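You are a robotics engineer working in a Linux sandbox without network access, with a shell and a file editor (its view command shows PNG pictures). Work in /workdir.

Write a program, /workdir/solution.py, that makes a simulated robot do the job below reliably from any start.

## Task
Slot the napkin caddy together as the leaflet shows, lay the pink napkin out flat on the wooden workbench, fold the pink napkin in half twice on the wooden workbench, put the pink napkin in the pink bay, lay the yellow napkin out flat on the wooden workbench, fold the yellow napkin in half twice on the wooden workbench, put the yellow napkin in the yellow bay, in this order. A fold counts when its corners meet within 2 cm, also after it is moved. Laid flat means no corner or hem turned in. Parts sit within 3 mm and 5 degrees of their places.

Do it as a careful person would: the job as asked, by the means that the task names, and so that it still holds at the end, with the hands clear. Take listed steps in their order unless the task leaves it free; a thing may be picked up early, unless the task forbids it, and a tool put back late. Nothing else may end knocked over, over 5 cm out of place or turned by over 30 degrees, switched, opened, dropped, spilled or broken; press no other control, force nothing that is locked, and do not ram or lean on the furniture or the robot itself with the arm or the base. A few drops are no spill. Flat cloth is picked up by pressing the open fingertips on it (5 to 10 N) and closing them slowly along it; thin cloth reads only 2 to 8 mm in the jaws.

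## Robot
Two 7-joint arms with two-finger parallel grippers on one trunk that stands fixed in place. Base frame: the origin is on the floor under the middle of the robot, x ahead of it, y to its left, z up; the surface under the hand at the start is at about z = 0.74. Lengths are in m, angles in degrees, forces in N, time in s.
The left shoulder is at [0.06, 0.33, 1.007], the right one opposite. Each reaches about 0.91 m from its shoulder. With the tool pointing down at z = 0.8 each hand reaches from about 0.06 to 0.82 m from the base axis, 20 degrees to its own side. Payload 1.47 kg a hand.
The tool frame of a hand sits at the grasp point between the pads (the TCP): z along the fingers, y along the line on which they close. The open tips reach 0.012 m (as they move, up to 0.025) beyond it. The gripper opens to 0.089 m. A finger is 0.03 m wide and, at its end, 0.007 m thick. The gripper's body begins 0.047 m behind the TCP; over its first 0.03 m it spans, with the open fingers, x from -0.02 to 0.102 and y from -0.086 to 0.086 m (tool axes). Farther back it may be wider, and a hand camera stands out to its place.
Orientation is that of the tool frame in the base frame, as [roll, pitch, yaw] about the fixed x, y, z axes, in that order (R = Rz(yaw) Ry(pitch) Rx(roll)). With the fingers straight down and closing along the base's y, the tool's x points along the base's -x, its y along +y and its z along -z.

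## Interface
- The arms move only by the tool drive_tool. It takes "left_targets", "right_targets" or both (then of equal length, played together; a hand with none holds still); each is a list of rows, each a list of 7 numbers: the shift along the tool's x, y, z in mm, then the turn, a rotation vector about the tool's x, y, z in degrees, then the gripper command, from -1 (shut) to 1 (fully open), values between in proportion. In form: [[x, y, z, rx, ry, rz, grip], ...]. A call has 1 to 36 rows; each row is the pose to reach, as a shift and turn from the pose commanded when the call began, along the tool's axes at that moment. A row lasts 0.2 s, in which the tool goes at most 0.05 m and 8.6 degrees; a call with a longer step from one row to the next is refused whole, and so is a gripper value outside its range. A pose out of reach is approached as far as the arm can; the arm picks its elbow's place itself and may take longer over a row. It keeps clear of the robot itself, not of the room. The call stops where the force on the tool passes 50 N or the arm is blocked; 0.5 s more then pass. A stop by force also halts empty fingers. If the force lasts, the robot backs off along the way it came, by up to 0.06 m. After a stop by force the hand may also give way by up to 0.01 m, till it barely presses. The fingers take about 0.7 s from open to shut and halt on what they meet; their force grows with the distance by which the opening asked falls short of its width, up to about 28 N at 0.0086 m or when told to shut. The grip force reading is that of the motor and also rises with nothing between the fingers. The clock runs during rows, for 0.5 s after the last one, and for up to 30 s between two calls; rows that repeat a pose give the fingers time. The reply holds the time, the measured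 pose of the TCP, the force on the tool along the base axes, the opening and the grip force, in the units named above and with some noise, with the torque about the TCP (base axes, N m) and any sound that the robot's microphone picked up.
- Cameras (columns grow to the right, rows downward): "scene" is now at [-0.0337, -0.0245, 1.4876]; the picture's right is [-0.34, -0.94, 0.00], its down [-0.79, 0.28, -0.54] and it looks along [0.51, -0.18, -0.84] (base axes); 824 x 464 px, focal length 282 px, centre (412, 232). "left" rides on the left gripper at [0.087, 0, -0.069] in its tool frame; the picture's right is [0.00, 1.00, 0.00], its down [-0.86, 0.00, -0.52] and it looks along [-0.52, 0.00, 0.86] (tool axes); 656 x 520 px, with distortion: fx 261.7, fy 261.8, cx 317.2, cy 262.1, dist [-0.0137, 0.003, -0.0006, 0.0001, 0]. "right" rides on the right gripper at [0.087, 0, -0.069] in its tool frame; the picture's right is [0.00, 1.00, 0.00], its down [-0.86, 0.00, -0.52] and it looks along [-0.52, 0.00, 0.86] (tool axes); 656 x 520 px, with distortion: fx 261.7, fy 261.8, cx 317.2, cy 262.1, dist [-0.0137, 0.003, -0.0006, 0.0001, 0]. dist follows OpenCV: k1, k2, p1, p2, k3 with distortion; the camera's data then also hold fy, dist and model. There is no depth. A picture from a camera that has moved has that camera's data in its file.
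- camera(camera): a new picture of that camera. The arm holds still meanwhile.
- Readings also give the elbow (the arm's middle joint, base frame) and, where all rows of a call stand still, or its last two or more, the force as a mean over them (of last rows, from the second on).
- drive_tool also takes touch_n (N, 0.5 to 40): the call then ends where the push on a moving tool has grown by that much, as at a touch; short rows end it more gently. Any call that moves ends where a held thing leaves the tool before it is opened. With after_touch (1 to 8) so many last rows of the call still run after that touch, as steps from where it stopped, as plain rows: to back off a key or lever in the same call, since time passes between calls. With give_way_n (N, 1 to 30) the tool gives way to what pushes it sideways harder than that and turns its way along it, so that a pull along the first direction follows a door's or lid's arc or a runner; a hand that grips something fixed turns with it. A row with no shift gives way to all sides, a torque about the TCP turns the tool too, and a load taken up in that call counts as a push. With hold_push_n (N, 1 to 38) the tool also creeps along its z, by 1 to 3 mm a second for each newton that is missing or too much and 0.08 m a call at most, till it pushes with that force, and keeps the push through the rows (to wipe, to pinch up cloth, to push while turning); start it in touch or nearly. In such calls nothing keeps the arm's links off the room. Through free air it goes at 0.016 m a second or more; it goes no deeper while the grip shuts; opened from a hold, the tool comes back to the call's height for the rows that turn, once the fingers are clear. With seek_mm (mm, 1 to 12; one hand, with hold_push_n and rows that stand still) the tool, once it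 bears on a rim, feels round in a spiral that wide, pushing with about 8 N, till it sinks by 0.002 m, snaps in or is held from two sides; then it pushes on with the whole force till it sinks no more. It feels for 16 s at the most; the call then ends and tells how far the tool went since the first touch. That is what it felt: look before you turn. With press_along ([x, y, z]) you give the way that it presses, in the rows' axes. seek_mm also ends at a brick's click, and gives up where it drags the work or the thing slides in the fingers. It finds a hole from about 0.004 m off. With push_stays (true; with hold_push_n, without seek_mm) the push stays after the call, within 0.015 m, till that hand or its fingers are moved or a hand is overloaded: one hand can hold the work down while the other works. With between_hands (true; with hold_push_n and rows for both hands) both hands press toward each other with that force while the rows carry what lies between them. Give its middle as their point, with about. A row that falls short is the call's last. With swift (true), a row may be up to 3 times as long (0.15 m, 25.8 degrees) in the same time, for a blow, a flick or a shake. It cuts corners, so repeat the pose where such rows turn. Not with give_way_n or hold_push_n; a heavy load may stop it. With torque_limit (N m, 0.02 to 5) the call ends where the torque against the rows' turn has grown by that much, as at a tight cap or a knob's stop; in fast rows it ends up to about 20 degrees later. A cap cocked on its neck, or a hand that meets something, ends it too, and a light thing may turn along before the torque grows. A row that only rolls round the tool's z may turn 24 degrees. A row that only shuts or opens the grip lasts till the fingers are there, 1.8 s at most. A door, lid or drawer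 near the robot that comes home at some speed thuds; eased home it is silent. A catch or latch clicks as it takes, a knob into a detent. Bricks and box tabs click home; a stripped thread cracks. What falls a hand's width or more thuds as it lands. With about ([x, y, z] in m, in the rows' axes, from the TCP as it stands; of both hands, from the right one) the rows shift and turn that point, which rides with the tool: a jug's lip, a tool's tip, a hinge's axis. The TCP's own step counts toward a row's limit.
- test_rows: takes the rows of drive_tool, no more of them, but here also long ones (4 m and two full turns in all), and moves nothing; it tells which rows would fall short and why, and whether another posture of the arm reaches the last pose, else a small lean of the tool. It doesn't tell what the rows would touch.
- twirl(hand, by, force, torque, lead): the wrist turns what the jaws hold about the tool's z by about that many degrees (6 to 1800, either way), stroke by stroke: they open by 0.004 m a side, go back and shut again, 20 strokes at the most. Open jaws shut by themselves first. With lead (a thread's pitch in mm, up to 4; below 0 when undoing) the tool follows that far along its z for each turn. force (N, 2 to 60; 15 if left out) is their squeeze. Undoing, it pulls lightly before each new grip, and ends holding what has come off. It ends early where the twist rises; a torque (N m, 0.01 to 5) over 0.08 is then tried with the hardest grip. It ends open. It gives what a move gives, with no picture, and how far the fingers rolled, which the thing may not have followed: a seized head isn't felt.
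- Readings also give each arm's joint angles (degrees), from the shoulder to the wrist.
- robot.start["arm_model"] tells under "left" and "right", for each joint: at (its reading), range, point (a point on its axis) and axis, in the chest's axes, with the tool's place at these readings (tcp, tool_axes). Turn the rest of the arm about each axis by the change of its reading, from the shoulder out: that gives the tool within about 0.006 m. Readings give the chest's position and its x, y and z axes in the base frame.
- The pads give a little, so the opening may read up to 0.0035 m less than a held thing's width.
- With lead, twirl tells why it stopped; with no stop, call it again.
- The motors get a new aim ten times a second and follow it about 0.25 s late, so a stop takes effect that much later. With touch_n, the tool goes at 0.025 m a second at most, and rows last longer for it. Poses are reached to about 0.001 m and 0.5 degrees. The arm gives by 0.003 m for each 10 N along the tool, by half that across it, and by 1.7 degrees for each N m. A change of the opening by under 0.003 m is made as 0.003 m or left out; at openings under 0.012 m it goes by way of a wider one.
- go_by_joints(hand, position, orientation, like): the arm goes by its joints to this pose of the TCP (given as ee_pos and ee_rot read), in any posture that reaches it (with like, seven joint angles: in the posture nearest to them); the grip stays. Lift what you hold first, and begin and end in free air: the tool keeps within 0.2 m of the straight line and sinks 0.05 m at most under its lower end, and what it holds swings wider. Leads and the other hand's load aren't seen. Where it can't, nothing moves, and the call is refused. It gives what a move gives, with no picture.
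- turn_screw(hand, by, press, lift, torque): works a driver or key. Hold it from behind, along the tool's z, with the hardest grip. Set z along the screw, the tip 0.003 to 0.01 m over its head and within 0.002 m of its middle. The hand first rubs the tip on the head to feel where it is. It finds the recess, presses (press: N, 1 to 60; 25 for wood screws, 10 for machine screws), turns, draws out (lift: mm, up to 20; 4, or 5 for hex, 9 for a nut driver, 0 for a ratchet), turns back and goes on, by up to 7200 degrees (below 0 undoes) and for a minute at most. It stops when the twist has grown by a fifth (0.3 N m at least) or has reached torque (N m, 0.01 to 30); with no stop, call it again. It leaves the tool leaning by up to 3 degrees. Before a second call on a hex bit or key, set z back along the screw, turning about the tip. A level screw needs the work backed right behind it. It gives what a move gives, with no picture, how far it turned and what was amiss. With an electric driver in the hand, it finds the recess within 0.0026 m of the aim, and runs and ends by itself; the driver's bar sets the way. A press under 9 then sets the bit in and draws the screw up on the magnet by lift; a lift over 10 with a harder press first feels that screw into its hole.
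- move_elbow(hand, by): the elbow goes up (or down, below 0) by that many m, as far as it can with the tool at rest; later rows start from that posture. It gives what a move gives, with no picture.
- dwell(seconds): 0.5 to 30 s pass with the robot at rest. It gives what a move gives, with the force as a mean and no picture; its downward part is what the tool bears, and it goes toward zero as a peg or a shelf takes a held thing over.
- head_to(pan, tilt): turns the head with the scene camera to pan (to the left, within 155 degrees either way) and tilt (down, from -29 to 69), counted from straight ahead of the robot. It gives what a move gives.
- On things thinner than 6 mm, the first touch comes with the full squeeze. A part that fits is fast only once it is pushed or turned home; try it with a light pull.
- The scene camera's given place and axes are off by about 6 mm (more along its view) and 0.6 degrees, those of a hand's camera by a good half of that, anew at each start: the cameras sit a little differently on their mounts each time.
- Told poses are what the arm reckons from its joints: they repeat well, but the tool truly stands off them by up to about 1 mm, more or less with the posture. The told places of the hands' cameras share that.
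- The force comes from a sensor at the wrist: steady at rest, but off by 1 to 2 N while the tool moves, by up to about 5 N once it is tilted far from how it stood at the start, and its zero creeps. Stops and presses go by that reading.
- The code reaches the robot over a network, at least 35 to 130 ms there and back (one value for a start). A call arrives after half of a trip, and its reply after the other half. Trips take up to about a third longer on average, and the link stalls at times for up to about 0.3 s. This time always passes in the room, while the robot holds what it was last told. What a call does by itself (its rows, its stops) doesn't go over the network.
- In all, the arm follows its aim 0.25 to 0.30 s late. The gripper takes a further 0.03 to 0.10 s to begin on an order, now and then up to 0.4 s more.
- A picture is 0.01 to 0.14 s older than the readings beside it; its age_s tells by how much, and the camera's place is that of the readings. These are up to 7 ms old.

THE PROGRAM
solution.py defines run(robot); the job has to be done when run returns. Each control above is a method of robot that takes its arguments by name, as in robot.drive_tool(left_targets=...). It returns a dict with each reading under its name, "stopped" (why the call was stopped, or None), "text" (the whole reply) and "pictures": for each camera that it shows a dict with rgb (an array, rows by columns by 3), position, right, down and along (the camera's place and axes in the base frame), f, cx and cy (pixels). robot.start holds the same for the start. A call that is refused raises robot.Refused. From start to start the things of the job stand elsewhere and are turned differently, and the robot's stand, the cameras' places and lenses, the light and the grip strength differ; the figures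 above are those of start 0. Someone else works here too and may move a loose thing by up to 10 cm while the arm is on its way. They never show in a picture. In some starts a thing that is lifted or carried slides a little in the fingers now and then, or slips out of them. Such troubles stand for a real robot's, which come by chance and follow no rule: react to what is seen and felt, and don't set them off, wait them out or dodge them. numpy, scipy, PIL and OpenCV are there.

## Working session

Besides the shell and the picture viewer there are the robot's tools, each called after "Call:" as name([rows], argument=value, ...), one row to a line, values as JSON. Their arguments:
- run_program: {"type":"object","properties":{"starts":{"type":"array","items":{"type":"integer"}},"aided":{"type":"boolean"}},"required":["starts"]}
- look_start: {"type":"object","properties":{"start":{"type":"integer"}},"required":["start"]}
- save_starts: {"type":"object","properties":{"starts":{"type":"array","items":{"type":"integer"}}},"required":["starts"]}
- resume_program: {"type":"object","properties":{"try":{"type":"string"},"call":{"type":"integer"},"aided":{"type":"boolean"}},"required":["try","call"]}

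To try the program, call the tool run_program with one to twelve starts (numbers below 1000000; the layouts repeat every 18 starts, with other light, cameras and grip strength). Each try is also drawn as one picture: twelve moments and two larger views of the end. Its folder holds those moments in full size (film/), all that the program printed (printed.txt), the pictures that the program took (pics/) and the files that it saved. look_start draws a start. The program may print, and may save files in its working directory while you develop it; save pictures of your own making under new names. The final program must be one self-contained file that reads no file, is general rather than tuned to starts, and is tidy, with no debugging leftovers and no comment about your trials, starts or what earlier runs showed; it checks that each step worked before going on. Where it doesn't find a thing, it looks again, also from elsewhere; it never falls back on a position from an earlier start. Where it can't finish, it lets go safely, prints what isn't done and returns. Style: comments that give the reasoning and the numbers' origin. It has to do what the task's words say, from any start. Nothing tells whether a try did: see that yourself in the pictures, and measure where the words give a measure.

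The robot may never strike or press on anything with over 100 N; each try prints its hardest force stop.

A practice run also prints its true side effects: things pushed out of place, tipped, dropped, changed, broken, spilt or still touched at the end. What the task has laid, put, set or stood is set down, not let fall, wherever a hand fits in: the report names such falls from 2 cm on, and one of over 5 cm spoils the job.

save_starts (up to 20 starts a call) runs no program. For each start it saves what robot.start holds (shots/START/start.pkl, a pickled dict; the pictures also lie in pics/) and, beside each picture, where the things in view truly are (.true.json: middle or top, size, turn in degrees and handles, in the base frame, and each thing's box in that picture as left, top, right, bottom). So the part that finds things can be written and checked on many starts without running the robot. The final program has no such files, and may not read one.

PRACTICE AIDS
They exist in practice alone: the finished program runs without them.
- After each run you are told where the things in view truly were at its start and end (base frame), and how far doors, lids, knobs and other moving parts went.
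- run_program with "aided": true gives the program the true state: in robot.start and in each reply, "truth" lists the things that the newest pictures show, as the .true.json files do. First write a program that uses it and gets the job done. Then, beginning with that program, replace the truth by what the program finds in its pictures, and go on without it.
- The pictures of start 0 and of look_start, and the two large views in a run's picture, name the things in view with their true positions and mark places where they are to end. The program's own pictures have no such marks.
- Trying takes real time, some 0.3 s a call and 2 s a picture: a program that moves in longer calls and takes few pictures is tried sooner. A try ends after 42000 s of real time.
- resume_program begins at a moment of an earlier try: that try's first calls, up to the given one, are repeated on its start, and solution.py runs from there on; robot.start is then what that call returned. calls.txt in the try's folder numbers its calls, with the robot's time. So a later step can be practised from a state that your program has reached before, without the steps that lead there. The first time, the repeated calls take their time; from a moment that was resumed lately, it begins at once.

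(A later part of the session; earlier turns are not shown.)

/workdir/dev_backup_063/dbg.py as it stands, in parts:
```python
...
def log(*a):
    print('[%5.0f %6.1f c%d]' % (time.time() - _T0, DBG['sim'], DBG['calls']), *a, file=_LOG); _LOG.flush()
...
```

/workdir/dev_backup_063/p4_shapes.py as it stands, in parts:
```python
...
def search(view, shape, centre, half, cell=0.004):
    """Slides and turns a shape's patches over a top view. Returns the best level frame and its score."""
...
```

```bash
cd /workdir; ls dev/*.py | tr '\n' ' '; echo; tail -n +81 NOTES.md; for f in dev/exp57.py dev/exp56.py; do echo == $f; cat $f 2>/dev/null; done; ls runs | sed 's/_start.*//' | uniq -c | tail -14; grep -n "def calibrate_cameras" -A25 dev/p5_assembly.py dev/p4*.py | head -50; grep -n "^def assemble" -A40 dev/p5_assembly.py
```

```text
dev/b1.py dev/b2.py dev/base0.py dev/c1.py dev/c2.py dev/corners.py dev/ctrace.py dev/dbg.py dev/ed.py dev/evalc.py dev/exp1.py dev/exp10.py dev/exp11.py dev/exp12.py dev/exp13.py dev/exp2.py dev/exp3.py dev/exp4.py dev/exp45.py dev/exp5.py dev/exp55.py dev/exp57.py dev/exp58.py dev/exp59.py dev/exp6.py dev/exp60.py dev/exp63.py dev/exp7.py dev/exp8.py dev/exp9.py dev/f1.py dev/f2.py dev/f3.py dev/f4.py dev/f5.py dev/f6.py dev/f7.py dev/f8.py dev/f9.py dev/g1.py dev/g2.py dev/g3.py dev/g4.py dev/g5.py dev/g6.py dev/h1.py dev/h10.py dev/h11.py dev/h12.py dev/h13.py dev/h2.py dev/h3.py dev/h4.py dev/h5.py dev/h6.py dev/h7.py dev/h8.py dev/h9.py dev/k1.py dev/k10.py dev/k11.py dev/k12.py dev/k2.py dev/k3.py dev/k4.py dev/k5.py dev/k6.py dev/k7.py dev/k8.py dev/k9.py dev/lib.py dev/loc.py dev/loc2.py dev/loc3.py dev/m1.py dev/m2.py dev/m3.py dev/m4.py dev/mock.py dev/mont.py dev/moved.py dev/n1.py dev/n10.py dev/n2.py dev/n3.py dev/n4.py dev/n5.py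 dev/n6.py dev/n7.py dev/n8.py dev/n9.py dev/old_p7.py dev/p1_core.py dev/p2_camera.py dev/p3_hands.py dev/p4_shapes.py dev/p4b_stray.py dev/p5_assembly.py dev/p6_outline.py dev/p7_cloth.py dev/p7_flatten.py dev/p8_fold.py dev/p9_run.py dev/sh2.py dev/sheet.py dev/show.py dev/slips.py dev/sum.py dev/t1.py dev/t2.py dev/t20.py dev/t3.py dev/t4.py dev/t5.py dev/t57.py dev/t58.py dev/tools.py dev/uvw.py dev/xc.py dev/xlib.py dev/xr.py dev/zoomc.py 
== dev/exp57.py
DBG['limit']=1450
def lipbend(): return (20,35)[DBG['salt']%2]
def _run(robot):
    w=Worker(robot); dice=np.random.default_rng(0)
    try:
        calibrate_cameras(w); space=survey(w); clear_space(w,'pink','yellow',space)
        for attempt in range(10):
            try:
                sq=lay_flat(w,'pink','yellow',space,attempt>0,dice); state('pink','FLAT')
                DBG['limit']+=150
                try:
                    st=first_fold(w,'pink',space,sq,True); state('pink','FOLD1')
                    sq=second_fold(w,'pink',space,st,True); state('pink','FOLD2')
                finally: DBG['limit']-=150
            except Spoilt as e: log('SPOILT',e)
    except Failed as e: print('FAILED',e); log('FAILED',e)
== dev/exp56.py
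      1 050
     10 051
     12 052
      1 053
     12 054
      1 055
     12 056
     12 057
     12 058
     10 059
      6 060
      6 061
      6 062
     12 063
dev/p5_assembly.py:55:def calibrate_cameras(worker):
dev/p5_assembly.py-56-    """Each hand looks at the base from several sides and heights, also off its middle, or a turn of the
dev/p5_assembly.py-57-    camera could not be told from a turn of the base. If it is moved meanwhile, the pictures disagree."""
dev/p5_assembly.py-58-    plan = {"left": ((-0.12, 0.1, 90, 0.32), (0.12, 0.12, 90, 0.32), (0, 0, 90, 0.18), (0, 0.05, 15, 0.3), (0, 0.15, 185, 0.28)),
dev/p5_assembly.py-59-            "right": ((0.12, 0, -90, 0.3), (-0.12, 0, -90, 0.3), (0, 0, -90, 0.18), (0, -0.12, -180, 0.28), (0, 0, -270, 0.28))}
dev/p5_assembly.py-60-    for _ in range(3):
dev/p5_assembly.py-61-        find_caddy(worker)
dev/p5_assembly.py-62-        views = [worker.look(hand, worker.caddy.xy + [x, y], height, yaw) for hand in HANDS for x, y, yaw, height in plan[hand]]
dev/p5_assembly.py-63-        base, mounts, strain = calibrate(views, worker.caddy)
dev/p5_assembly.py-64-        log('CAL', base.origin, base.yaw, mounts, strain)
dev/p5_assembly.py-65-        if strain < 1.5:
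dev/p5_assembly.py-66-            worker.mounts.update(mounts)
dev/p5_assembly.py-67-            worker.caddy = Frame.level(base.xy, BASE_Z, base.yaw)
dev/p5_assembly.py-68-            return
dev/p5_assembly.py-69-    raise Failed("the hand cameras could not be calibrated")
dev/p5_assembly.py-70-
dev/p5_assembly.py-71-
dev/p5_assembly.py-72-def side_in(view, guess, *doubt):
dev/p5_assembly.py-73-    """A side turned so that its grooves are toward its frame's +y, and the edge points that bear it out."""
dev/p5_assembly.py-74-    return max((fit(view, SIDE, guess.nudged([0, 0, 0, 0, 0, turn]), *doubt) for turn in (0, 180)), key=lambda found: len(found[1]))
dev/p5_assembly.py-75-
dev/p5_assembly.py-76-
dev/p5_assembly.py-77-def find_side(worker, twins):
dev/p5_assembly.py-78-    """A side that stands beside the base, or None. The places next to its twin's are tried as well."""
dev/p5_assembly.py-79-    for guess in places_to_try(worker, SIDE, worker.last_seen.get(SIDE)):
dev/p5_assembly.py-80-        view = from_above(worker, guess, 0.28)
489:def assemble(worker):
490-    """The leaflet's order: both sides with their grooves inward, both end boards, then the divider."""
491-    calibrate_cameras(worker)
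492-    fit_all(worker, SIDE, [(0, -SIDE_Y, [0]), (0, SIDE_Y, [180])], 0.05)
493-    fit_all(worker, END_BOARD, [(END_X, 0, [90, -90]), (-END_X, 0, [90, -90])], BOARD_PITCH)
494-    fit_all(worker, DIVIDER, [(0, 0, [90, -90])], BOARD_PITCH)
```

```bash
cd /workdir; cat dev/n6.py; cat dev/n7.py; diff dev_backup_056/p7_flatten.py dev_backup_057/p7_flatten.py; diff dev_backup_057/p7_flatten.py dev_backup_058/p7_flatten.py | head -120
```

```text
import re,glob,ast,pickle,numpy as np
EV=[]
for f in sorted(glob.glob('runs/05[4-9]*/log.txt')+glob.glob('runs/063*/log.txt')):
    ev=[];pic=0
    for l in open(f):
        if ' pic v' in l: pic=int(re.search(r'v(\d+)',l)[1])
        m=re.search(r'^\[ *\d+ +([\d.]+).*STATE (seen|FLAT|FOLD1|FOLD2|INBAY).* open ([\d.]+) .*(\[\[.*\]\])',l)
        if m: ev.append(dict(run=f[5:-8].replace('_start','_'),t=float(m[1]),kind=m[2],open=float(m[3]),c=np.array(ast.literal_eval(m[4])),pic=pic,act=[],spots=None,p=[]))
        elif ev and ' TWO ' in l: ev[-1]['act'].append(('F' if 'FLIP' in l else 'S',float(l.split()[-1]))); ev[-1]['spots']=np.array([[float(x) for x in s.split(',')] for s in re.findall(r"\(array\(\[([^\]]*)\]",l)])
        elif ev and ' PINCH ' in l: ev[-1]['p'].append([round(float(x)*1e4) for x in re.findall(r'\d\.\d+',l.split('PINCH')[1])])
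        elif ev and ' ONE ' in l: ev[-1]['act'].append(('O',0))
        elif ev and ' IRON ' in l: ev[-1]['act'].append(('I',0))
        elif ev and 'SPOILT' in l: ev[-1]['act'].append(('X',l.split('SPOILT')[1].strip()))
        elif ev and ' LIP ' in l: ev[-1]['lip']=[round(float(x)*1e4) for x in re.findall(r'\d\.\d+',l.split('LIP')[1])[:2]]
    EV.append(ev)
pickle.dump(EV,open('dev/n6.pkl','wb'))
T=[]
for ev in EV:
    for a,b in zip(ev,ev[1:]):
        if a['act'] and a['act'][0][0]=='F' and a['open']>0.6 and b['open']>0.85:
            for h,s in enumerate(a['spots']):
                d=np.linalg.norm(a['c'][:,:2]-s,axis=1); k=d.argmin()
                T.append((abs(a['act'][0][1])>45,a['open']>0.88,round(a['c'][k,2]*1000-741),round(b['c'][k,2]*1000-741),round(d[k]*1000),a['p'][-1][h],h))
T=np.array(T,float)
for side in (0,1):
  for op in (0,1):
    for lo,hi in ((-5,1),(1,4),(4,8),(8,13),(13,40)):
        s=T[(T[:,0]==side)&(T[:,1]==op)&(T[:,2]>lo)&(T[:,2]<=hi)]
        print('side' if side else 'near','open' if op else 'part',(lo,hi),len(s),'lip after: %.2f'%np.mean(s[:,3]>=7) if len(s) else '')
s=T[T[:,2]<=1]
for lo,hi in ((0,14),(14,18),(18,22),(22,27),(27,35),(35,200)):
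    q=s[(s[:,4]>lo)&(s[:,4]<=hi)]; print('dist',lo,hi,len(q),np.mean(q[:,3]>=7))
import pickle,numpy as np
EV=pickle.load(open('dev/n6.pkl','rb'))
T=[]
for ev in EV:
    for i,(a,b) in enumerate(zip(ev,ev[1:])):
        if a['act'] and a['act'][0][0]=='F' and a['open']>0.6 and b['open']>0.85:
            j=i+1
            while j<len(ev)-1 and ev[j]['kind']=='seen' and (not ev[j]['act'] or ev[j]['act'][0][0]=='I'): j+=1
            ironed=any(e['act'] and e['act'][0][0]=='I' for e in ev[i+1:j])
            for h,s in enumerate(a['spots']):
                d=np.linalg.norm(a['c'][:,:2]-s,axis=1); k=d.argmin(); u=(a['spots'][1-h]-s); u/=np.linalg.norm(u)
                T.append((round(a['c'][k,2]*1000-741),round(b['c'][k,2]*1000-741),round(ev[j]['c'][k,2]*1000-741) if ironed else -9,round((s-a['c'][k,:2])@u*1000),h))
T=np.array(T,float)
for name,s in (('flat',T[T[:,0]<=1]),('1-4',T[(T[:,0]>1)&(T[:,0]<=4)]),('stand',T[T[:,0]>4])):
  for lo,hi in ((-20,9),(9,12),(12,14),(14,16),(16,18),(18,22),(22,200)):
    q=s[(s[:,3]>lo)&(s[:,3]<=hi)]; r=q[(q[:,2]>-9)&(q[:,1]>=7)]
    if len(q): print(name,lo,hi,len(q),'lip %.2f'%np.mean(q[:,1]>=7),'kept',(r[:,2]>=6).sum(),'of',len(r))
print()
R=[]
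for ev in EV:
    for i,e in enumerate(ev):
        if e['kind']!='FLAT': continue
        c=e['c']; far=np.argsort(-c[:,0]); o=sorted(far[:2],key=lambda i:-c[i,1])+sorted(far[2:],key=lambda i:-c[i,1])
        nxt=[x for x in ev[i+1:i+2]]
        if any(a[0]=='X' for a in e['act']) or not nxt: R.append((min(c[o[:2],2])*1000-741,e['run'],'nogrip',e.get('lip'))); continue
        n=nxt[0]['c']; rej=any(a[0]=='X' for a in nxt[0]['act'])
        for k in (0,1): R.append((c[o[k],2]*1000-741,e['run'],round(1000*np.linalg.norm(n[o[k]]-n[o[k+2]])),'rej'*rej))
for lo,hi in ((-5,1.5),(1.5,3.5),(3.5,5.5),(5.5,7.5),(7.5,9.5),(9.5,30)):
    print(lo,hi,sorted([str(r[2])+(r[3] if isinstance(r[3],str) else '') for r in R if lo<r[0]<=hi],key=lambda s:(len(s.replace('rej','')),s)))
print([(round(r[0]),r[1],r[3]) for r in R if r[2]=='nogrip'])
print([(round(r[0]),r[1],r[2],r[3]) for r in R if r[2]!='nogrip' and r[0]>5.5 and (r[2]>13)])
L=pickle.load(open('dev/n1.pkl','rb'))
print(sorted((r[4][k],r[5][k]) for r in L for k in (0,1) if r[3]=='iron' and r[4][k]<9))
7c7,9
< HOLDS = 0.0007              # empty jaws read under 0.3 mm, one layer of cloth 1.7 mm
---
> # What shut jaws read: empty under 0.3 mm, on one layer of cloth 1.4 to 1.7, on two 1.9 to 2.5, on four about 3.1.
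> HOLDS = 0.0007
> ONE_LAYER, TWO_LAYERS, FOUR_LAYERS = (HOLDS, 0.0018), (HOLDS, 0.0032), (0.0026, 0.0039)
156,158c158,160
<     """Parts two napkins that touch, since a pinch would take both, and slides the one whose turn is
<     still to come behind the stretch where the other will be spread."""
<     for _ in range(6):
---
>     """Slides the napkin whose turn is still to come behind the stretch where the other will be spread.
>     If the two are crumpled up against each other, that other one is drawn away first."""
>     for attempt in range(6):
160,167c162,164
<         front = behind.points[:, 0].min()
<         if behind.touches(napkin_in(worker, behind.top.view, colour, space, behind.middle, 0.3, least=0.001)):
<             outline = see_napkin(worker, colour, space)
<             way = unit(unit(outline.middle - behind.middle) + 3 * (space.middle - outline.middle))
<             worker.last_seen[colour] = drag(worker, space, outline, way, 0.07 * way)
<         elif front < space.release + 0.04:
<             worker.last_seen[later] = drag(worker, space, behind, np.array([-1, 0]), np.array([space.release + 0.075 - front, 0]))
<         else:
---
>         outline = napkin_in(worker, behind.top.view, colour, space, behind.middle, 0.3, least=0.001)
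>         lacking = space.release + 0.04 - behind.points[:, 0].min()
>         if lacking < 0 and not behind.touches(outline):
168a166,172
>         if behind.touches(outline) and attempt % 3 < 2:
>             outline = see_napkin(worker, colour, space)
>             if outline.area < 0.6 * NAPKIN ** 2:
>                 way = unit(unit(outline.middle - behind.middle) + 3 * (space.middle - outline.middle))
>                 worker.last_seen[colour] = drag(worker, space, outline, way, 0.07 * way)
>                 continue
>         worker.last_seen[later] = drag(worker, space, behind, np.array([-1, 0]), np.array([max(lacking, 0) + 0.035, 0]))
206,207c210,211
< def holding(worker, hands):
<     return all(worker.opening(h) > HOLDS for h in hands)
---
> def holding(worker, hands, layers=(HOLDS, np.inf)):
>     return all(layers[0] < worker.opening(h) < layers[1] for h in hands)
305,309c309,313
< def best_pair(worker, outline, space, inset, chance):
<     """The stretch of outline that is most like a hem: its score and the Pair that takes it. Pinches leave
<     ridges. Only the last lay should turn the napkin over, which makes all of them hollows; these later
<     point into the folds instead of holding the corners apart. A doubled napkin is turned over
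<     each time, so that its open side gets its turn."""
---
> def best_pair(worker, outline, space, inset, stale, chance):
>     """The stretch of outline that is most like a hem: its score and the Pair that takes it. A pinch leaves a
>     ridge, and turning the napkin over makes that a lip by which the hem can be folded; so a whole hem is
>     rather laid that way. So is a doubled napkin, that its open side may get its turn. If the last lay is
>     stale, the same edge is not laid the same way again."""
321c325
<             if pair.possible(worker, space):
---
>             if not (stale and not pair.turns_over and abs(pair.turn) < 45) and pair.possible(worker, space):
323c327
<                 # A hem that is nearly in place is taken as it lies: turned, it would bring new creases to the far side.
---
>                 # A hem that is nearly in place is taken as it lies: turned, it would bring old creases to the sides.
351a356,362
>         # One layer in the jaws is a lip that was creased the other way before. Let go like that it would lie
>         # flat, so it is bent inward beyond its yield (55 degrees), and then stands like a fresh one.
>         bent = {h: tip_pose(worker.aim[h][:2] + [0.006, 0], BENCH + 0.004, yaws[h], 0, lipbend() * direction(yaws[h] - 90)[0])
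>                 for h in HANDS if pair.turns_over and holding(worker, [h], ONE_LAYER)}
>         if bent:
>             log('NOTE bend', lipbend(), *bent)
>             worker.move({h: [q, q, q, worker.aim[h]] for h, q in bent.items()}, step=0.02)
440c451,452
<         stuck = 0 if area > 0.7 or by_corner or (laid and area > before + 0.05) else stuck + bool(laid)
---
>         gained = area > before + 0.05
>         stuck = 0 if area > 0.7 or by_corner or (laid and gained) else stuck + bool(laid)
445c457
<         score, pair = best_pair(worker, outline, space, inset, chance)
---
>         score, pair = best_pair(worker, outline, space, inset, area > 0.9 or (laid and not gained), chance)
7c7,9
< # What shut jaws read: empty under 0.3 mm, on one layer of cloth 1.4 to 1.7, on two 1.9 to 2.5, on four about 3.1.
---
> FRESH_LIP, IRONED_LIP = 0.0075, 0.0045      # least heights: a sound lip stands 12 mm high, and 10 once ironed
> # What shut jaws read: empty under 0.3 mm, on one layer of cloth 1.4 to 1.8 by the grip's strength,
> # on two layers 0.35 to 0.9 more, on four 3.1 to 3.6.
9c11,12
< ONE_LAYER, TWO_LAYERS, FOUR_LAYERS = (HOLDS, 0.0018), (HOLDS, 0.0032), (0.0026, 0.0039)
---
> TWO_LAYERS, FOUR_LAYERS = (HOLDS, 0.0032), (0.0026, 0.0039)
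> PATIENCE = 6000             # s on the robot's clock after which no napkin is laid out anew
51c54
<     the y of its middle and of the bench's left edge."""
---
>     the y of its middle and of the bench's left edge, and the places that trays take up."""
53,54c56,57
<     def __init__(self, near, end, y, left):
<         self.near, self.end, self.y, self.left = near, end, y, left
---
>     def __init__(self, near, end, y, left, trays):
>         self.near, self.end, self.y, self.left, self.trays = near, end, y, left, trays
61c64,65
<         return place[0] > self.near + margin and place[1] < self.left - margin
---
>         """True if a fingertip can stand there: so far from the edges, and half its width from a tray's rim."""
>         return place[0] > self.near + margin and place[1] < self.left - margin and self.trays.query(place)[0] > 0.015
86c90,91
<         blocked = ndimage.binary_dilation(floors, iterations=7) | ~off_caddy(worker, top.grid)    # rims and what they hide
---
>         trays = ndimage.binary_dilation(floors, iterations=7)       # with their rims and what those hide
>         blocked = trays | ~off_caddy(worker, top.grid)
89c94
<             space = Space(near, xs[blocked & (np.abs(ys - y) < NAPKIN / 2 + 0.015)].min(initial=near + 0.35), y, left)
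---
>             space = Space(near, xs[blocked & (np.abs(ys - y) < NAPKIN / 2 + 0.015)].min(initial=near + 0.35), y, left, cKDTree(top.grid[trays]))
309c314
< def best_pair(worker, outline, space, inset, stale, chance):
---
> def best_pair(worker, outline, space, inset, stale, worn, chance):
313c318
<     stale, the same edge is not laid the same way again."""
---
>     stale, the same edge is not laid the same way again. If the near hem is worn, it would give no lip."""
325c330,331
<             if not (stale and not pair.turns_over and abs(pair.turn) < 45) and pair.possible(worker, space):
---
>             in_line = abs(pair.turn) < 45
>             if not (stale and in_line and not pair.turns_over) and pair.possible(worker, space):
328c334
<                 cost = pair.cost + (score > 2.1) * abs(pair.turn) / 200
---
>                 cost = pair.cost + (1.5 * in_line if worn else (score > 2.1) * abs(pair.turn) / 200)
356,362d361
<         # One layer in the jaws is a lip that was creased the other way before. Let go like that it would lie
<         # flat, so it is bent inward beyond its yield (55 degrees), and then stands like a fresh one.
<         bent = {h: tip_pose(worker.aim[h][:2] + [0.006, 0], BENCH + 0.004, yaws[h], 0, lipbend() * direction(yaws[h] - 90)[0])
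<                 for h in HANDS if pair.turns_over and holding(worker, [h], ONE_LAYER)}
<         if bent:
<             log('NOTE bend', lipbend(), *bent)
<             worker.move({h: [q, q, q, worker.aim[h]] for h, q in bent.items()}, step=0.02)
411,414c410,421
< def smooth_out(worker, colour, space, outline, far_hem):
<     """Irons a napkin that lies open. Returns its Rectangle if it then is a full square whose far corners
<     are at least so far apart, else None."""
<     square = Rectangle(outline, 0)
---
> def lies_open(outline):
>     """True if no more than a hem or a corner is turned in."""
>     return Rectangle(outline, 0).fits(NAPKIN, 0.03, 0.01, 0.03)
> 
> 
> def lies_flat(outline):
>     """A hem or corner that is turned in takes a whole lip's width, 12 mm, off the outline."""
>     return Rectangle(outline, 0).fits(NAPKIN, 0.008, 0.006, 0.008)
> 
> 
> def smooth_out(worker, colour, space, outline):
>     """Irons a napkin that lies open, twice if need be. Returns its new outline."""
416,417c423
<         if not square.fits(NAPKIN, 0.03, 0.01, 0.03):
<             break
---
>         square = Rectangle(outline, 0)
426,430c432,452
<         square = Rectangle(outline, 0)
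<         # A hem or corner that is turned in takes a whole lip's width, 12 mm, off the outline.
<         if square.fits(NAPKIN, 0.008, 0.006, 0.008):
<             return square if np.linalg.norm(square.tips[0] - square.tips[1]) > far_hem else None
<     return None
---
>         if lies_flat(outline) or not lies_open(outline):
>             break
>     return outline
> 
> 
> def lip_heights(worker, colour, space, outline):
>     """How high the far and the near hem of an open napkin stand, each at its left and right corner.
>     What is raised shows farther out from low above the napkin than it did from high up."""
>     square = Rectangle(outline, 0)
>     heights = np.zeros((2, 2))
>     for column, side in enumerate((1, -1)):
>         beside = side * square.left
>         view = worker.look("left", square.middle + 0.11 * beside, 0.15, square.yaw + 90)
>         low = napkin_in(worker, view, colour, space, square.middle, 0.18)
>         for row, out in enumerate((square.ahead, -square.ahead) if low else ()):
>             starts = square.middle + 0.09 * out + np.arange(0.108, 0.12, 0.001)[:, None] * beside
>             reach = np.array([np.mean([o.leaves(start, out) @ out for start in starts]) for o in (outline, low)])
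>             lenses = np.array([o.top.view.frame.origin for o in (outline, low)])
>             slope = (reach - lenses[:, :2] @ out) / (lenses[:, 2] - CLOTH_Z)
>             heights[row, column] = (reach[1] - reach[0]) / (slope[1] - slope[0])
>     return heights
437c459,461
<     for attempt in range(20):
---
>     for attempt in range(30):
>         if worker.reading["time_s"] > PATIENCE:
>             break
439c463,469
<         if laid is not None and laid.turns_over and not stuck and Rectangle(outline, 0).fits(NAPKIN, 0.03, 0.01, 0.03):
---
```

```bash
cd /workdir; cat > dev/o1.py <<'EOF'
import re,glob,ast,numpy as np
for f in sorted(glob.glob('runs/057*/log.txt')):
    ev=[];pic=0
    for l in open(f):
        if ' pic v' in l: pic=int(re.search(r'v(\d+)',l)[1])
        m=re.search(r'^\[ *\d+ +([\d.]+).*STATE (seen|FLAT|FOLD1|FOLD2|INBAY).* open ([\d.]+) .*(\[\[.*\]\])',l)
        if m: ev.append(dict(kind=m[2],open=float(m[3]),c=np.array(ast.literal_eval(m[4])),pic=pic,act=[],spots=None,p=[],bend=None))
        elif ev and ' TWO ' in l: ev[-1]['act'].append(('F' if 'FLIP' in l else 'S',float(l.split()[-1]))); ev[-1]['spots']=np.array([[float(x) for x in s.split(',')] for s in re.findall(r"\(array\(\[([^\]]*)\]",l)])
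        elif ev and ' PINCH ' in l: ev[-1]['p'].append([round(float(x)*1e4) for x in re.findall(r'\d\.\d+',l.split('PINCH')[1])])
        elif ev and ' IRON ' in l: ev[-1]['act'].append(('I',0))
        elif ev and 'NOTE bend' in l: ev[-1]['bend']=l.split('bend')[1].split()
    for i,(a,b) in enumerate(zip(ev,ev[1:])):
        if a['bend']:
            j=i+1
            while j<len(ev)-1 and ev[j]['kind']=='seen' and (not ev[j]['act'] or ev[j]['act'][0][0]=='I'): j+=1
            ironed=any(e['act'] and e['act'][0][0]=='I' for e in ev[i+1:j])
            for h,s in zip(('left','right'),a['spots']):
                d=np.linalg.norm(a['c'][:,:2]-s,axis=1); k=d.argmin()
                if h in a['bend']:
                    print(f[5:-8],a['pic'],b['pic'],h,a['bend'][0],'open %.2f %.2f'%(a['open'],b['open']),'d',round(d[k]*1000),'z',round(a['c'][k,2]*1000-741),round(b['c'][k,2]*1000-741),round(ev[j]['c'][k,2]*1000-741) if ironed else '-',a['p'][-1])
EOF
python3 dev/o1.py
```

```text
057_start145 41 42 left 35 open 0.94 0.98 d 13 z 9 0 0 [15, 25]
057_start145 53 54 left 35 open 0.49 0.47 d 23 z 5 8 - [15, 25]
057_start146 27 28 right 35 open 0.37 0.66 d 58 z 0 19 - [19, 15]
057_start146 44 45 left 35 open 0.60 0.77 d 17 z 6 7 - [15, 19]
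057_start146 53 54 left 35 open 0.97 0.85 d 15 z 5 14 - [15, 15]
057_start146 53 54 right 35 open 0.97 0.85 d 19 z 0 1 - [15, 15]
057_start147 46 47 left 20 open 0.57 0.99 d 16 z 9 2 0 [15, 20]
057_start147 46 47 right 20 open 0.57 0.99 d 13 z 12 5 1 [15, 20]
057_start149 26 27 left 35 open 0.96 0.99 d 14 z 6 3 3 [16, 20]
057_start149 41 42 left 35 open 0.37 0.62 d 13 z 13 20 - [16, 36]
057_start149 46 47 left 35 open 0.96 0.98 d 15 z 5 3 2 [16, 20]
057_start150 37 38 left 35 open 0.50 0.54 d 32 z 4 0 - [24, 24]
057_start150 55 56 right 35 open 0.95 0.98 d 16 z 6 1 - [24, 17]
057_start151 35 36 right 35 open 0.84 0.99 d 8 z 5 8 7 [20, 16]
057_start152 42 43 right 20 open 0.94 0.85 d 10 z 0 6 - [20, 16]
057_start152 60 61 left 20 open 0.68 0.83 d 19 z 5 5 - [16, 20]
057_start152 61 62 left 20 open 0.83 0.96 d 10 z 0 7 - [16, 16]
057_start152 61 62 right 20 open 0.83 0.96 d 19 z 0 17 - [16, 16]
057_start153 30 31 left 20 open 0.39 0.97 d 14 z 9 5 6 [16, 20]
057_start154 30 31 left 20 open 0.64 0.96 d 12 z 8 4 2 [15, 15]
057_start154 30 31 right 20 open 0.64 0.96 d 16 z 14 0 0 [15, 15]
057_start154 34 35 right 20 open 0.98 0.96 d 15 z 9 7 7 [21, 15]
057_start154 37 38 right 20 open 0.98 0.99 d 17 z 2 1 1 [21, 15]
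057_start155 29 30 right 20 open 0.41 0.63 d 15 z 6 21 - [84, 16]
057_start155 30 31 left 20 open 0.63 0.99 d 16 z 6 3 1 [16, 16]
057_start155 30 31 right 20 open 0.63 0.99 d 15 z 11 0 0 [16, 16]
057_start155 34 35 right 20 open 0.99 1.00 d 17 z 3 0 0 [19, 16]
057_start155 42 43 right 20 open 0.92 0.99 d 14 z 7 0 0 [19, 16]
```

```bash
cd /workdir; cat > dev/o2.py <<'EOF'
import re,glob,ast,sys,numpy as np
for f in sorted(glob.glob(sys.argv[1]+'/log.txt')):
    ev=[];pic=0
    for l in open(f):
        if ' pic v' in l: pic=int(re.search(r'v(\d+)',l)[1])
        m=re.search(r'^\[ *\d+ +([\d.]+).*STATE (seen|FLAT|FOLD1|FOLD2|INBAY).* open ([\d.]+) .*(\[\[.*\]\])',l)
        if m: ev.append(dict(t=float(m[1]),kind=m[2],open=float(m[3]),c=np.array(ast.literal_eval(m[4])),pic=pic,act=[],p=[],bend=''))
        elif ev and ' TWO ' in l: ev[-1]['act'].append(('F' if 'FLIP' in l else 'S')+('%+d'%round(float(l.split()[-1])) if abs(float(l.split()[-1]))>45 else ''))
        elif ev and ' PINCH ' in l: ev[-1]['p']=[round(float(x)*1e4) for x in re.findall(r'\d\.\d+',l.split('PINCH')[1])]
        elif ev and ' IRON ' in l: ev[-1]['act']=['I']
        elif ev and ' ONE ' in l: ev[-1]['act']=['O']
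        elif ev and 'SPOILT' in l: ev[-1]['act'].append('X')
        elif ev and 'NOTE bend' in l: ev[-1]['bend']='b'+''.join(w[0] for w in l.split('bend')[1].split()[1:])
    out=[]
    for e in ev:
        c=e['c']
        if e['kind']=='seen' and e['open']>0.85 and e['act']:
            far=np.argsort(-c[:,0]); o=sorted(far[:2],key=lambda i:-c[i,1])+sorted(far[2:],key=lambda i:-c[i,1])
            z=(c[o,2]*1000-741).round().astype(int)
            out.append('[%d %d/%d %d]%s%s'%(*z,''.join(e['act']),e['bend']))
        elif e['kind']=='FLAT':
            far=np.argsort(-c[:,0]); o=sorted(far[:2],key=lambda i:-c[i,1])+sorted(far[2:],key=lambda i:-c[i,1])
            out.append('FLAT[%d %d/%d %d]'%tuple((c[o,2]*1000-741).round())+''.join(e['act']))
        elif e['kind']=='INBAY': out.append('BAY'+''.join(e['act'])+'\n     ')
        elif e['act']: out.append(''.join(e['act']).lower())
    print(f[5:-8].replace('_start','_'),' '.join(out))
EOF
python3 dev/o2.py 'runs/057*'; python3 dev/o2.py 'runs/063*'
```

```text
057_144 o f f-53 [15 12/8 10]I FLAT[8 8/5 9]X [12 11/5 9]F [8 0/0 0]I [2 0/0 0]F [11 11/4 7]I FLAT[10 9/4 6]X [12 11/4 6]F [11 2/0 0]I [5 0/0 0]F [12 11/4 7]I [10 8/3 5]I FLAT[10 8/3 5]X [11 11/3 5]F [8 12/0 0]I FLAT[2 9/0 0]X [5 10/0 0]F [11 11/7 0]I FLAT[10 9/3 0]X [12 11/3 0]F [9 11/0 0]I FLAT[3 9/0 0]X [7 10/0 0]F [12 11/4 0]I
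057_145 o s f-53 [3 13/0 14]I [2 10/0 11]F [12 14/0 0]I FLAT[10 0/0 0] o f f-55 [9 0/9 1]I [0 0/9 1]I [0 0/9 1]Fbl [0 13/8 11]I [0 4/6 10]F [11 0/0 0]I FLAT[10 0/0 0] x o s f f f [0 11/0 0]I
057_146 o s f [11 13/0 0]I FLAT[2 9/0 0] o f s f [16 0/0 2]F [12 8/0 0]I FLAT[9 0/0 0] o o o s o o f s f f [2 9/6 9]I FLAT[0 10/4 6] x f [19 5/4 4]F [4 12/7 0]I [2 9/5 0]Fblr f [4 11/9 0]I
057_147 o f f [11 9/0 5]I FLAT[10 5/0 2] o s [0 0/0 2]F [11 11/11 20]I FLAT[10 7/9 11] x s f [1 2/-1 0]I [0 1/0 0]I [0 1/0 0]F [12 11/0 0]I FLAT[10 6/0 0] x s f [11 11/0 0]I [4 7/0 0]I [4 7/0 0]F [12 12/0 0]I FLAT[10 10/0 0] o s
057_148 o s f [12 8/0 14]I FLAT[10 0/0 15]X [12 6/0 15]F [12 0/0 3]I [12 0/0 2]F [11 12/0 14]I FLAT[10 7/0 14]X [13 10/0 14]F [12 0/0 0]I [11 0/0 0]F [11 12/0 9]I FLAT[10 7/0 9]X [11 10/0 9]F [11 4/0 0]I [11 0/0 0]F [11 12/0 10]I FLAT[10 6/0 10]X [12 9/0 10]F [11 5/0 0]I [11 0/0 0]F [11 12/0 9]I FLAT[10 7/0 9]X [12 10/0 9]F [11 12/0 0]I
057_149 o s f f+86 f [0 13/9 1]I [0 10/6 1]I [0 10/6 1]Fbl [3 12/7 0]I FLAT[3 10/11 0]X [3 13/10 0]F [5 12/0 0]I [0 11/0 0]I [0 10/0 0]F [11 11/7 0]I FLAT[10 11/8 0] o f f [11 8/14 0]I [1 5/5 0]I [1 6/5 0]Fbl [3 8/5 0]I FLAT[2 10/5 0]X [3 13/6 0]F [5 12/0 0]I
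057_150 o s f-45 [22 11/0 0]I [11 9/0 2]F [11 8/0 0]I [10 8/0 0]F [12 11/0 0]I FLAT[10 10/0 0] o s s f f o o s o s o s [15 0/15 1]S+87 [15 20/2 1]S-90 [15 0/5 1]S+85 [0 11/3 0]S-83 [10 0/0 1]F [12 17/1 11]I [4 11/0 7]I [4 9/0 6]Fbr [13 1/0 5]I
057_151 o f s+95 [17 3/0 20]F [11 2/0 9]I [11 1/0 5]F [13 6/0 8]I FLAT[12 0/0 3] o s [1 10/3 0]F f [0 8/7 0]I [0 7/4 0]F [12 12/11 0]I FLAT[5 11/9 0] o s f [5 11/10 0]I FLAT[1 11/10 0] o o s o o s s f
057_152 o s f [0 10/0 9]I [0 12/0 6]F [12 5/5 0]I FLAT[11 0/4 0]X [11 0/4 0]F [5 12/0 7]I FLAT[0 12/0 5] o s s+103 [5 0/6 3]F+92br f [7 10/0 6]I [6 0/0 6]F [12 5/0 4]I FLAT[10 2/0 3] o o s s s f f [7 14/2 4]I
057_153 o s s f f [16 12/0 7]I FLAT[5 10/0 5] o f [5 12/6 0]I [6 8/5 1]F [0 11/0 0]I FLAT[0 5/0 0]X [0 10/0 0]F [11 12/7 1]I FLAT[9 8/6 1] o s s+103 [1 5/1 0]F [19 12/10 4]I FLAT[8 10/8 4] o f [9 10/12 18]I [5 4/7 11]F
057_154 o s o s [24 0/0 0]F [12 14/0 11]I FLAT[10 8/0 9] o f f [4 0/0 10]I [2 0/0 9]I [2 0/0 9]Fbr [11 7/3 2]I FLAT[11 7/3 2]X [12 10/3 2]Fbr [16 1/0 0]I FLAT[6 1/0 0]X [1 1/0 0]F [10 9/8 0]I FLAT[11 12/5 0] o f f-56 [18 12/1 0]I FLAT[8 8/1 0] o f
057_155 o f [12 11/0 0]I FLAT[12 5/0 0] o f f [3 0/0 4]I [1 0/0 3]Fbr [12 0/0 0]I FLAT[9 0/0 0]X [11 0/0 0]F [15 11/0 12]I FLAT[7 9/0 8] x f [12 8/0 7]Fbr [12 0/7 0]I [10 0/7 0]F [11 11/0 0]I FLAT[5 9/0 0] x f [2 2/0 0]F [10 14/11 0]I FLAT[9 8/8 0] x f [5 14/5 0]F [11 12/0 2]I
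063_168 o f+55 s f [12 11/0 6]I FLAT[9 9/0 4] BAY
      o s f [12 12/3 0]I FLAT[9 9/3 0] BAY
      BAYX
      o s f-61 o f o s s+86 [0 20/0 10]F [12 4/10 0]I [13 0/8 0]I [13 0/9 0]S+93 [11 13/0 0]F [10 7/2 0]F [13 11/0 0]I [7 9/0 0]I [8 9/0 0]F [10 9/0 0]I FLAT[10 11/0 0] x o o o o o s f [13 17/0 13]I [8 11/0 11]F [18 24/0 0]I [12 0/0 0]I [10 0/0 0]F [12 14/0 9]I FLAT[8 10/0 7]
063_169 o f o s f f [0 11/0 0]S+88 [0 0/6 12]F+91 [0 14/10 9]S-89 [10 10/0 12]F [11 7/0 0]F [13 12/0 15]I FLAT[10 9/0 4] BAY
      BAYX
      o s s f [10 15/0 0]F [11 11/0 9]F [10 5/0 1]S-88 [0 4/12 0]F [0 15/18 3]F+88 [1 0/0 8]F+89 [0 13/18 0]F+85 [4 15/0 11]F+89 [0 10/18 2]I [0 2/13 2]I [0 2/11 5]S-89 [0 0/0 11]F [11 14/14 11]I [11 6/10 8]I [11 6/9 12]F [0 9/0 0]I [0 0/0 0]F [10 10/3 7]I [11 11/3 9]I [11 11/4 11]F [0 10/-1 0]I [0 3/0 0]I [0 1/0 0]F
063_170 o s [0 1/4 0]F [1 13/13 11]S+90 [10 0/8 13]S+89 [6 7/14 0]F+90 [12 10/0 0]I FLAT[9 4/0 0] BAY
      o f f-50 o s f-47 f+86 [4 0/9 8]F+93 [13 8/0 3]I [6 17/0 3]I [7 17/0 3]F [10 12/3 0]F [13 8/0 5]F [10 11/3 0]I [11 4/2 0]I FLAT[11 4/2 0] x o o s o f s [8 8/7 5]F [10 8/6 0]I [4 1/15 0]I [4 1/15 0]F+91 [13 12/0 5]I [11 9/0 3]I [11 9/0 3]F [14 9/-1 0]I [14 5/-1 0]I [14 5/0 0]F [12 13/0 4]I
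063_171 o s f [12 13/8 0]I [10 5/3 0]F [0 16/0 3]F [12 10/7 0]I [10 3/5 0]F [0 13/0 4]F [12 9/6 0]I [10 3/6 0]F [0 13/0 4]F [12 10/2 0]I [9 3/2 0]F [5 12/0 4]F [11 10/5 0]I [10 2/0 0]F [11 13/0 4]I FLAT[4 10/0 3] BAY
      f s f f [14 14/0 8]I [4 9/0 5]F [10 10/0 0]F [14 13/0 1]I [5 12/0 0]F [10 10/0 0]F [15 12/0 0]F [10 9/0 0]F [16 11/0 0]F [10 11/0 0]F [14 12/0 0]I FLAT[5 12/0 0] BAY
     
063_172 o s f s+87 [0 17/18 0]S-87 [16 6/0 20]S+86 [0 14/20 4]S-92 [10 0/0 21]S+86 [0 10/21 0]S-83 [7 6/0 22]S+88 [0 8/22 6]S-95 [7 12/0 23]S+87 [0 9/23 7]S-88 [6 12/0 23]S+88 [0 5/23 7]S-86 [6 11/0 23]S+85 [0 6/23 7]S-89 [8 11/0 23]S+88 [0 8/23 7]S-88 [8 9/0 23]S+89 [0 10/23 7]S-89 [5 8/0 23]S+85 [0 9/24 7]S-89 [12 13/0 23]S+85 [0 9/23 6]F+88 [11 0/0 8]I FLAT[3 0/0 6]X [5 0/0 7]F+91 [0 8/20 4]F [0 13/2 0]F [8 15/5 3]I FLAT[9 9/0 3]X [9 11/0 3]F [9 13/0 0]I [1 7/0 0]F [11 8/0 3]F [16 13/0 0]I [2 7/0 0]F [11 9/1 2]F [16 14/0 0]I [4 7/0 0]F [11 9/1 2]F [13 14/0 0]I FLAT[9 7/0 0] BAY
     
063_173 o f [13 11/0 0]I [11 1/0 0]F [13 12/0 6]I FLAT[10 9/0 5] BAY
      o s o s o f [11 1/8 0]F [2 11/0 0]F [13 12/4 0]F [6 9/0 0]S+92 [0 0/0 13]S+89 [0 0/13 2]S-87 [0 0/1 12]S+89 [0 0/12 3]F f o o s s+94 o f o s s f [0 8/5 1]O s o s f-64
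063_174 o s [1 -1/0 0]F [11 11/0 16]I FLAT[9 10/0 12] BAY
      o s [0 4/1 0]F [11 10/11 4]S+90 [2 7/3 11]F [14 12/11 0]I FLAT[7 5/8 0] BAY
      BAYX
      o s f-50 [16 11/11 0]I [4 7/6 0]I [3 7/6 0]S+86 [2 13/0 6]F [9 11/11 0]F-86 [12 7/0 10]F [9 0/1 11]F-88 [8 0/9 3]I [9 2/6 2]I [9 0/7 3]F [12 10/0 9]I [1 11/0 8]F-90 [10 9/0 0]F [9 12/0 0]S-93 [10 0/9 0]F [1 5/0 9]I FLAT[0 3/0 9]X [0 0/0 9]S+82 [0 0/10 2]F [0 10/11 12]F-89 [9 3/0 0]F [12 11/0 8]I FLAT[8 7/0 5]
063_175 o s f f [11 15/0 0]I FLAT[8 10/0 0] BAY
      o s f [12 12/0 0]I [10 9/0 0]S [11 9/0 0]F [10 12/0 0]F [11 12/0 0]I [9 9/0 0]F [10 11/0 0]F [11 12/0 0]I FLAT[11 9/0 0] x o o o s+47 s o s f f [0 0/11 12]F [2 8/10 15]F+86 [6 3/0 6]I [0 1/0 3]F [13 12/9 6]I FLAT[10 1/9 6] BAY
     
063_176 o o f [11 11/6 1]F [0 13/0 0]F [11 12/1 0]I FLAT[9 13/1 0] BAY
      o s [0 0/0 0]F [12 12/3 11]I FLAT[10 9/2 8] BAY
      BAYX
      o s s f+55 [10 27/20 7]F [0 0/0 10]F [9 13/7 11]I FLAT[10 8/5 6] BAY
     
063_177 o s f [2 31/0 0]I FLAT[16 5/0 0] x f [2 6/0 0]F [12 15/0 3]I FLAT[10 10/0 0] BAY
      BAYX
      o o s f [10 11/14 0]F+90 [10 0/0 0]F o s [1 9/16 14]F f [0 17/10 3]F+94 [10 0/7 5]F [12 4/0 15]I FLAT[4 2/1 11]X [1 2/1 10]F+89 [1 13/7 2]F [10 12/9 0]I FLAT[8 7/6 0] BAY
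      o s o s f [0 12/3 15]F [9 18/5 0]F [4 12/7 18]O s o f o s f+46 f s f [12 29/0 10]I [12 9/0 8]I [10 9/0 7]F f
063_178 o s f-57 [13 12/3 12]I FLAT[8 10/3 4] BAY
      BAYX
      o s f [11 13/1 4]F [2 3/0 0]F [10 10/0 7]F+89 [12 1/3 0]I [9 0/3 0]I [9 0/3 0]F [12 10/0 13]F [12 5/2 0]I [9 1/0 0]F [12 12/0 6]I FLAT[9 10/0 5] BAY
      BAYX
      o s [22 0/0 0]F [12 12/0 12]I FLAT[10 13/0 8] BAY
      o s f [8 12/0 2]F [11 11/0 0]I FLAT[9 9/0 0] BAY
     
063_179 o s f+46 s f [0 19/0 19]S+92 [0 0/15 4]S-92 [0 0/0 9]F [12 8/13 12]I FLAT[9 6/9 10] BAY
      BAY
      o f-62 [11 12/0 9]I [5 10/0 5]F [13 4/2 0]F [12 11/0 11]I FLAT[9 10/0 6] BAY
      BAYX
      o s f-52 [10 0/0 7]F+82 [10 12/6 4]I [8 9/5 1]I [8 9/4 0]F [0 10/0 0]F [9 12/5 0]I [8 9/5 0]F [23 8/0 0]F [7 12/6 0]F [0 11/0 0]F [9 12/6 0]F+90 [13 0/0 0]F [11 12/0 12]I FLAT[11 13/0 10] x f [3 13/0 9]F [11 12/0 0]S+91 o o s f [0 0/15 14]F+90 [10 10/0 8]I [0 13/0 5]I
```

```bash
cd /workdir; cat dev/n1.py; cat dev/lib.py; cat dev/n3.py; cat dev/n10.py; cat dev/ed.py
```

```text
import re,glob,ast,pickle,numpy as np
R=[]
for f in sorted(glob.glob('runs/063*/log.txt')):
    prev=''
    for l in open(f):
        if ' IRON ' in l: prev='iron'
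        if ' TWO ' in l: prev='FLIP' if 'FLIP' in l else 'STR'
        if 'SPOILT' in l: prev='sp'
        m=re.search(r'LIPS (\w+) (\d+) (\[.*?\]) (\[.*\])',l)
        if m: R.append((f[:-8],m[1],int(m[2]),prev,ast.literal_eval(m[3]),ast.literal_eval(m[4])))
pickle.dump(R,open('dev/n1.pkl','wb'))
for kind in ('FLIP','iron'):
  for k in range(4):
    t=np.array([r[4][k] for r in R if r[3]==kind]); m=np.array([r[5][k] for r in R if r[3]==kind])
    print(kind,k,'true>=8:',(t>=8).sum(),'meas<4.5:',((t>=8)&(m<4.5)).sum(),' true<=3:',(t<=3).sum(),'meas>4.5',((t<=3)&(m>4.5)).sum(),' mid',((t>3)&(t<8)).sum())
print([(r[0][-3:],r[1][0],r[2],k,r[4][k],r[5][k]) for r in R for k in (0,1) if r[3]=='FLIP' and r[4][k]>=8 and r[5][k]<4.5])
__name__='x'; exec(open('/workdir/dev/t1.py').read()); log=lambda *a:None; state=peek=log
import os
for p in ('p5_assembly','p6_outline','p7_flatten','p8_fold'):
    if os.path.exists(f'/workdir/dev/{p}.py'): exec(open(f'/workdir/dev/{p}.py').read())
class W: pass
def mounts(run):
    l=[x for x in open(run+'/log.txt') if ' CAL ' in x][-1]; a=re.findall(r'array\(\[([^\]]*)\]',l)
    return {h:np.array([float(v) for v in x.split(',')]) for h,x in zip(HANDS,a)}
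def cview(run,n,m=None):
    d=load(f'{run}/v{n:03d}.png'); m=m or mounts(run); d['view']=View(d['pic'],d['name'],m.get(d['name'],np.zeros(6))); return d
LEFT=[.308,.408,.558,.558,.408,.408,.408,.458,.458,.458,.458,.408,.258,.508,.458,.408,.458,.458]
X0=[.25,.25,.25,.3,.25,.25,.25,.25,.2,.2,.2,.2,.2,.25,.3,.25,.2,.2]
exec(open('/workdir/dev/lib.py').read())
# n3.py px run colour a b : top views of every 'seen' state, with what was done next
px=int(sys.argv[1]); r='/workdir/runs/'+sys.argv[2].replace('_','_start'); col={'p':'pink','y':'yellow'}[sys.argv[3]]; a,b=int(sys.argv[4]),int(sys.argv[5]); m=mounts(r)
ev=[]; pic=0
for l in open(r+'/log.txt'):
    if ' pic v' in l: pic=int(re.search(r'v(\d+)',l)[1])
    if 'STATE seen' in l: ev.append([pic,'',[]])
    if ev and ' TWO ' in l: ev[-1][1]+=('F' if 'FLIP' in l else 'S')+'%+.0f'%float(l.split()[-1]); ev[-1][2]=[[float(x) for x in s.split(',')] for s in re.findall(r"\(array\(\[([^\]]*)\]",l)]
    if ev and ' ONE ' in l: ev[-1][1]+='ONE'; ev[-1][2]=[[float(x) for x in re.search(r'(?:left|right) \[([^\]]*)\]',l)[1].split()]]
    if ev and ' IRON ' in l: ev[-1][1]+='i'
    if ev and ' PAIR ' in l: ev[-1][1]+='%.1f '%float(l.split('PAIR')[1].split()[0])
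ims=[]
for n,t,sp in ev:
    if not a<=n<=b: continue
    d=cview(r,n,m); T=thing(d,col+' napkin')
    if T is None: continue
    c=np.array(T['own_corners']); mid=np.array(T['centre'][:2]); top=TopView(d['view'],mid,0.17,CLOTH_Z,0.34/px); im=top.rgb[::-1,::-1].copy()
    f=lambda p:tuple(int(x) for x in (px-(np.array(p[:2])-top.corner)/top.cell)[::-1])
    for i,p in enumerate(c): cv2.circle(im,f(p),2,(0,0,255),-1); cv2.putText(im,'%d:%d'%(i,round(p[2]*1000-741)),f(p),0,0.4,(0,0,255),1)
    for p in sp: cv2.circle(im,f(p),5,(255,255,255),1)
    cv2.putText(im,'v%d %s'%(n,t),(2,px-4),0,0.5,(0,255,0),1); ims.append(im)
n=1800//px; grid([ims[i:i+n] for i in range(0,len(ims),n)],'/workdir/dev/v.png')
exec(open('/workdir/dev/lib.py').read())
# effect of the wider yellow rule on all kinds of pictures, and its tolerance of more light
rng=np.random.default_rng(0); F=sorted(glob.glob('runs/063*/v*.png')); bad=[]
for f in rng.choice(F,300,replace=False):
    im=cv2.imread(f)[:,:,::-1]; w=wood_hue(im); r,g=hues(im); r=r-w[0]; g=g-w[1]
    new=colour_masks(im,w)['yellow']&(r<=-0.2); new=ndimage.binary_opening(new)
    if new.sum()>30: bad.append((f[5:],int(new.sum())))
print(bad)
for r,col,ns in (('063_start173','yellow',(83,88,111)),('063_start173','pink',(44,59)),('063_start179','yellow',(90,110)),('063_start170','yellow',(104,111))):
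  r='runs/'+r; m=mounts(r)
  for n in ns:
    d=cview(r,n,m); T=thing(d,col+' napkin'); out=[]
    for gain in (1,1.1,1.2,1.3):
        p=dict(d['pic']); p['rgb']=np.clip(p['rgb']*gain,0,255).astype(np.uint8); v=View(p,d['name'],m[d['name']])
        o=napkin_outline(v,col,np.array(T['centre'][:2]),0.2,CLOTH_Z); R=o and Rectangle(o,0)
        out.append(o and (round(o.area/NAPKIN**2,3),round(R.dent*1000),round(R.bulge*1000)))
    print(r[-3:],col,n,out)
def sub(path, old, new):
    s=open(path).read(); assert s.count(old)==1,(path,old,s.count(old)); open(path,'w').write(s.replace(old,new))
def between(path, a, b, new):
    s=open(path).read(); i=s.index(a); j=s.index(b,i) if b else len(s); open(path,'w').write(s[:i]+new+s[j:])
P1,P2,P3,P4,P5,P6,P7,P8,P9=['/workdir/dev/'+n+'.py' for n in ('p1_core','p2_camera','p3_hands','p4_shapes','p5_assembly','p6_outline','p7_flatten','p8_fold','p9_run')]
```

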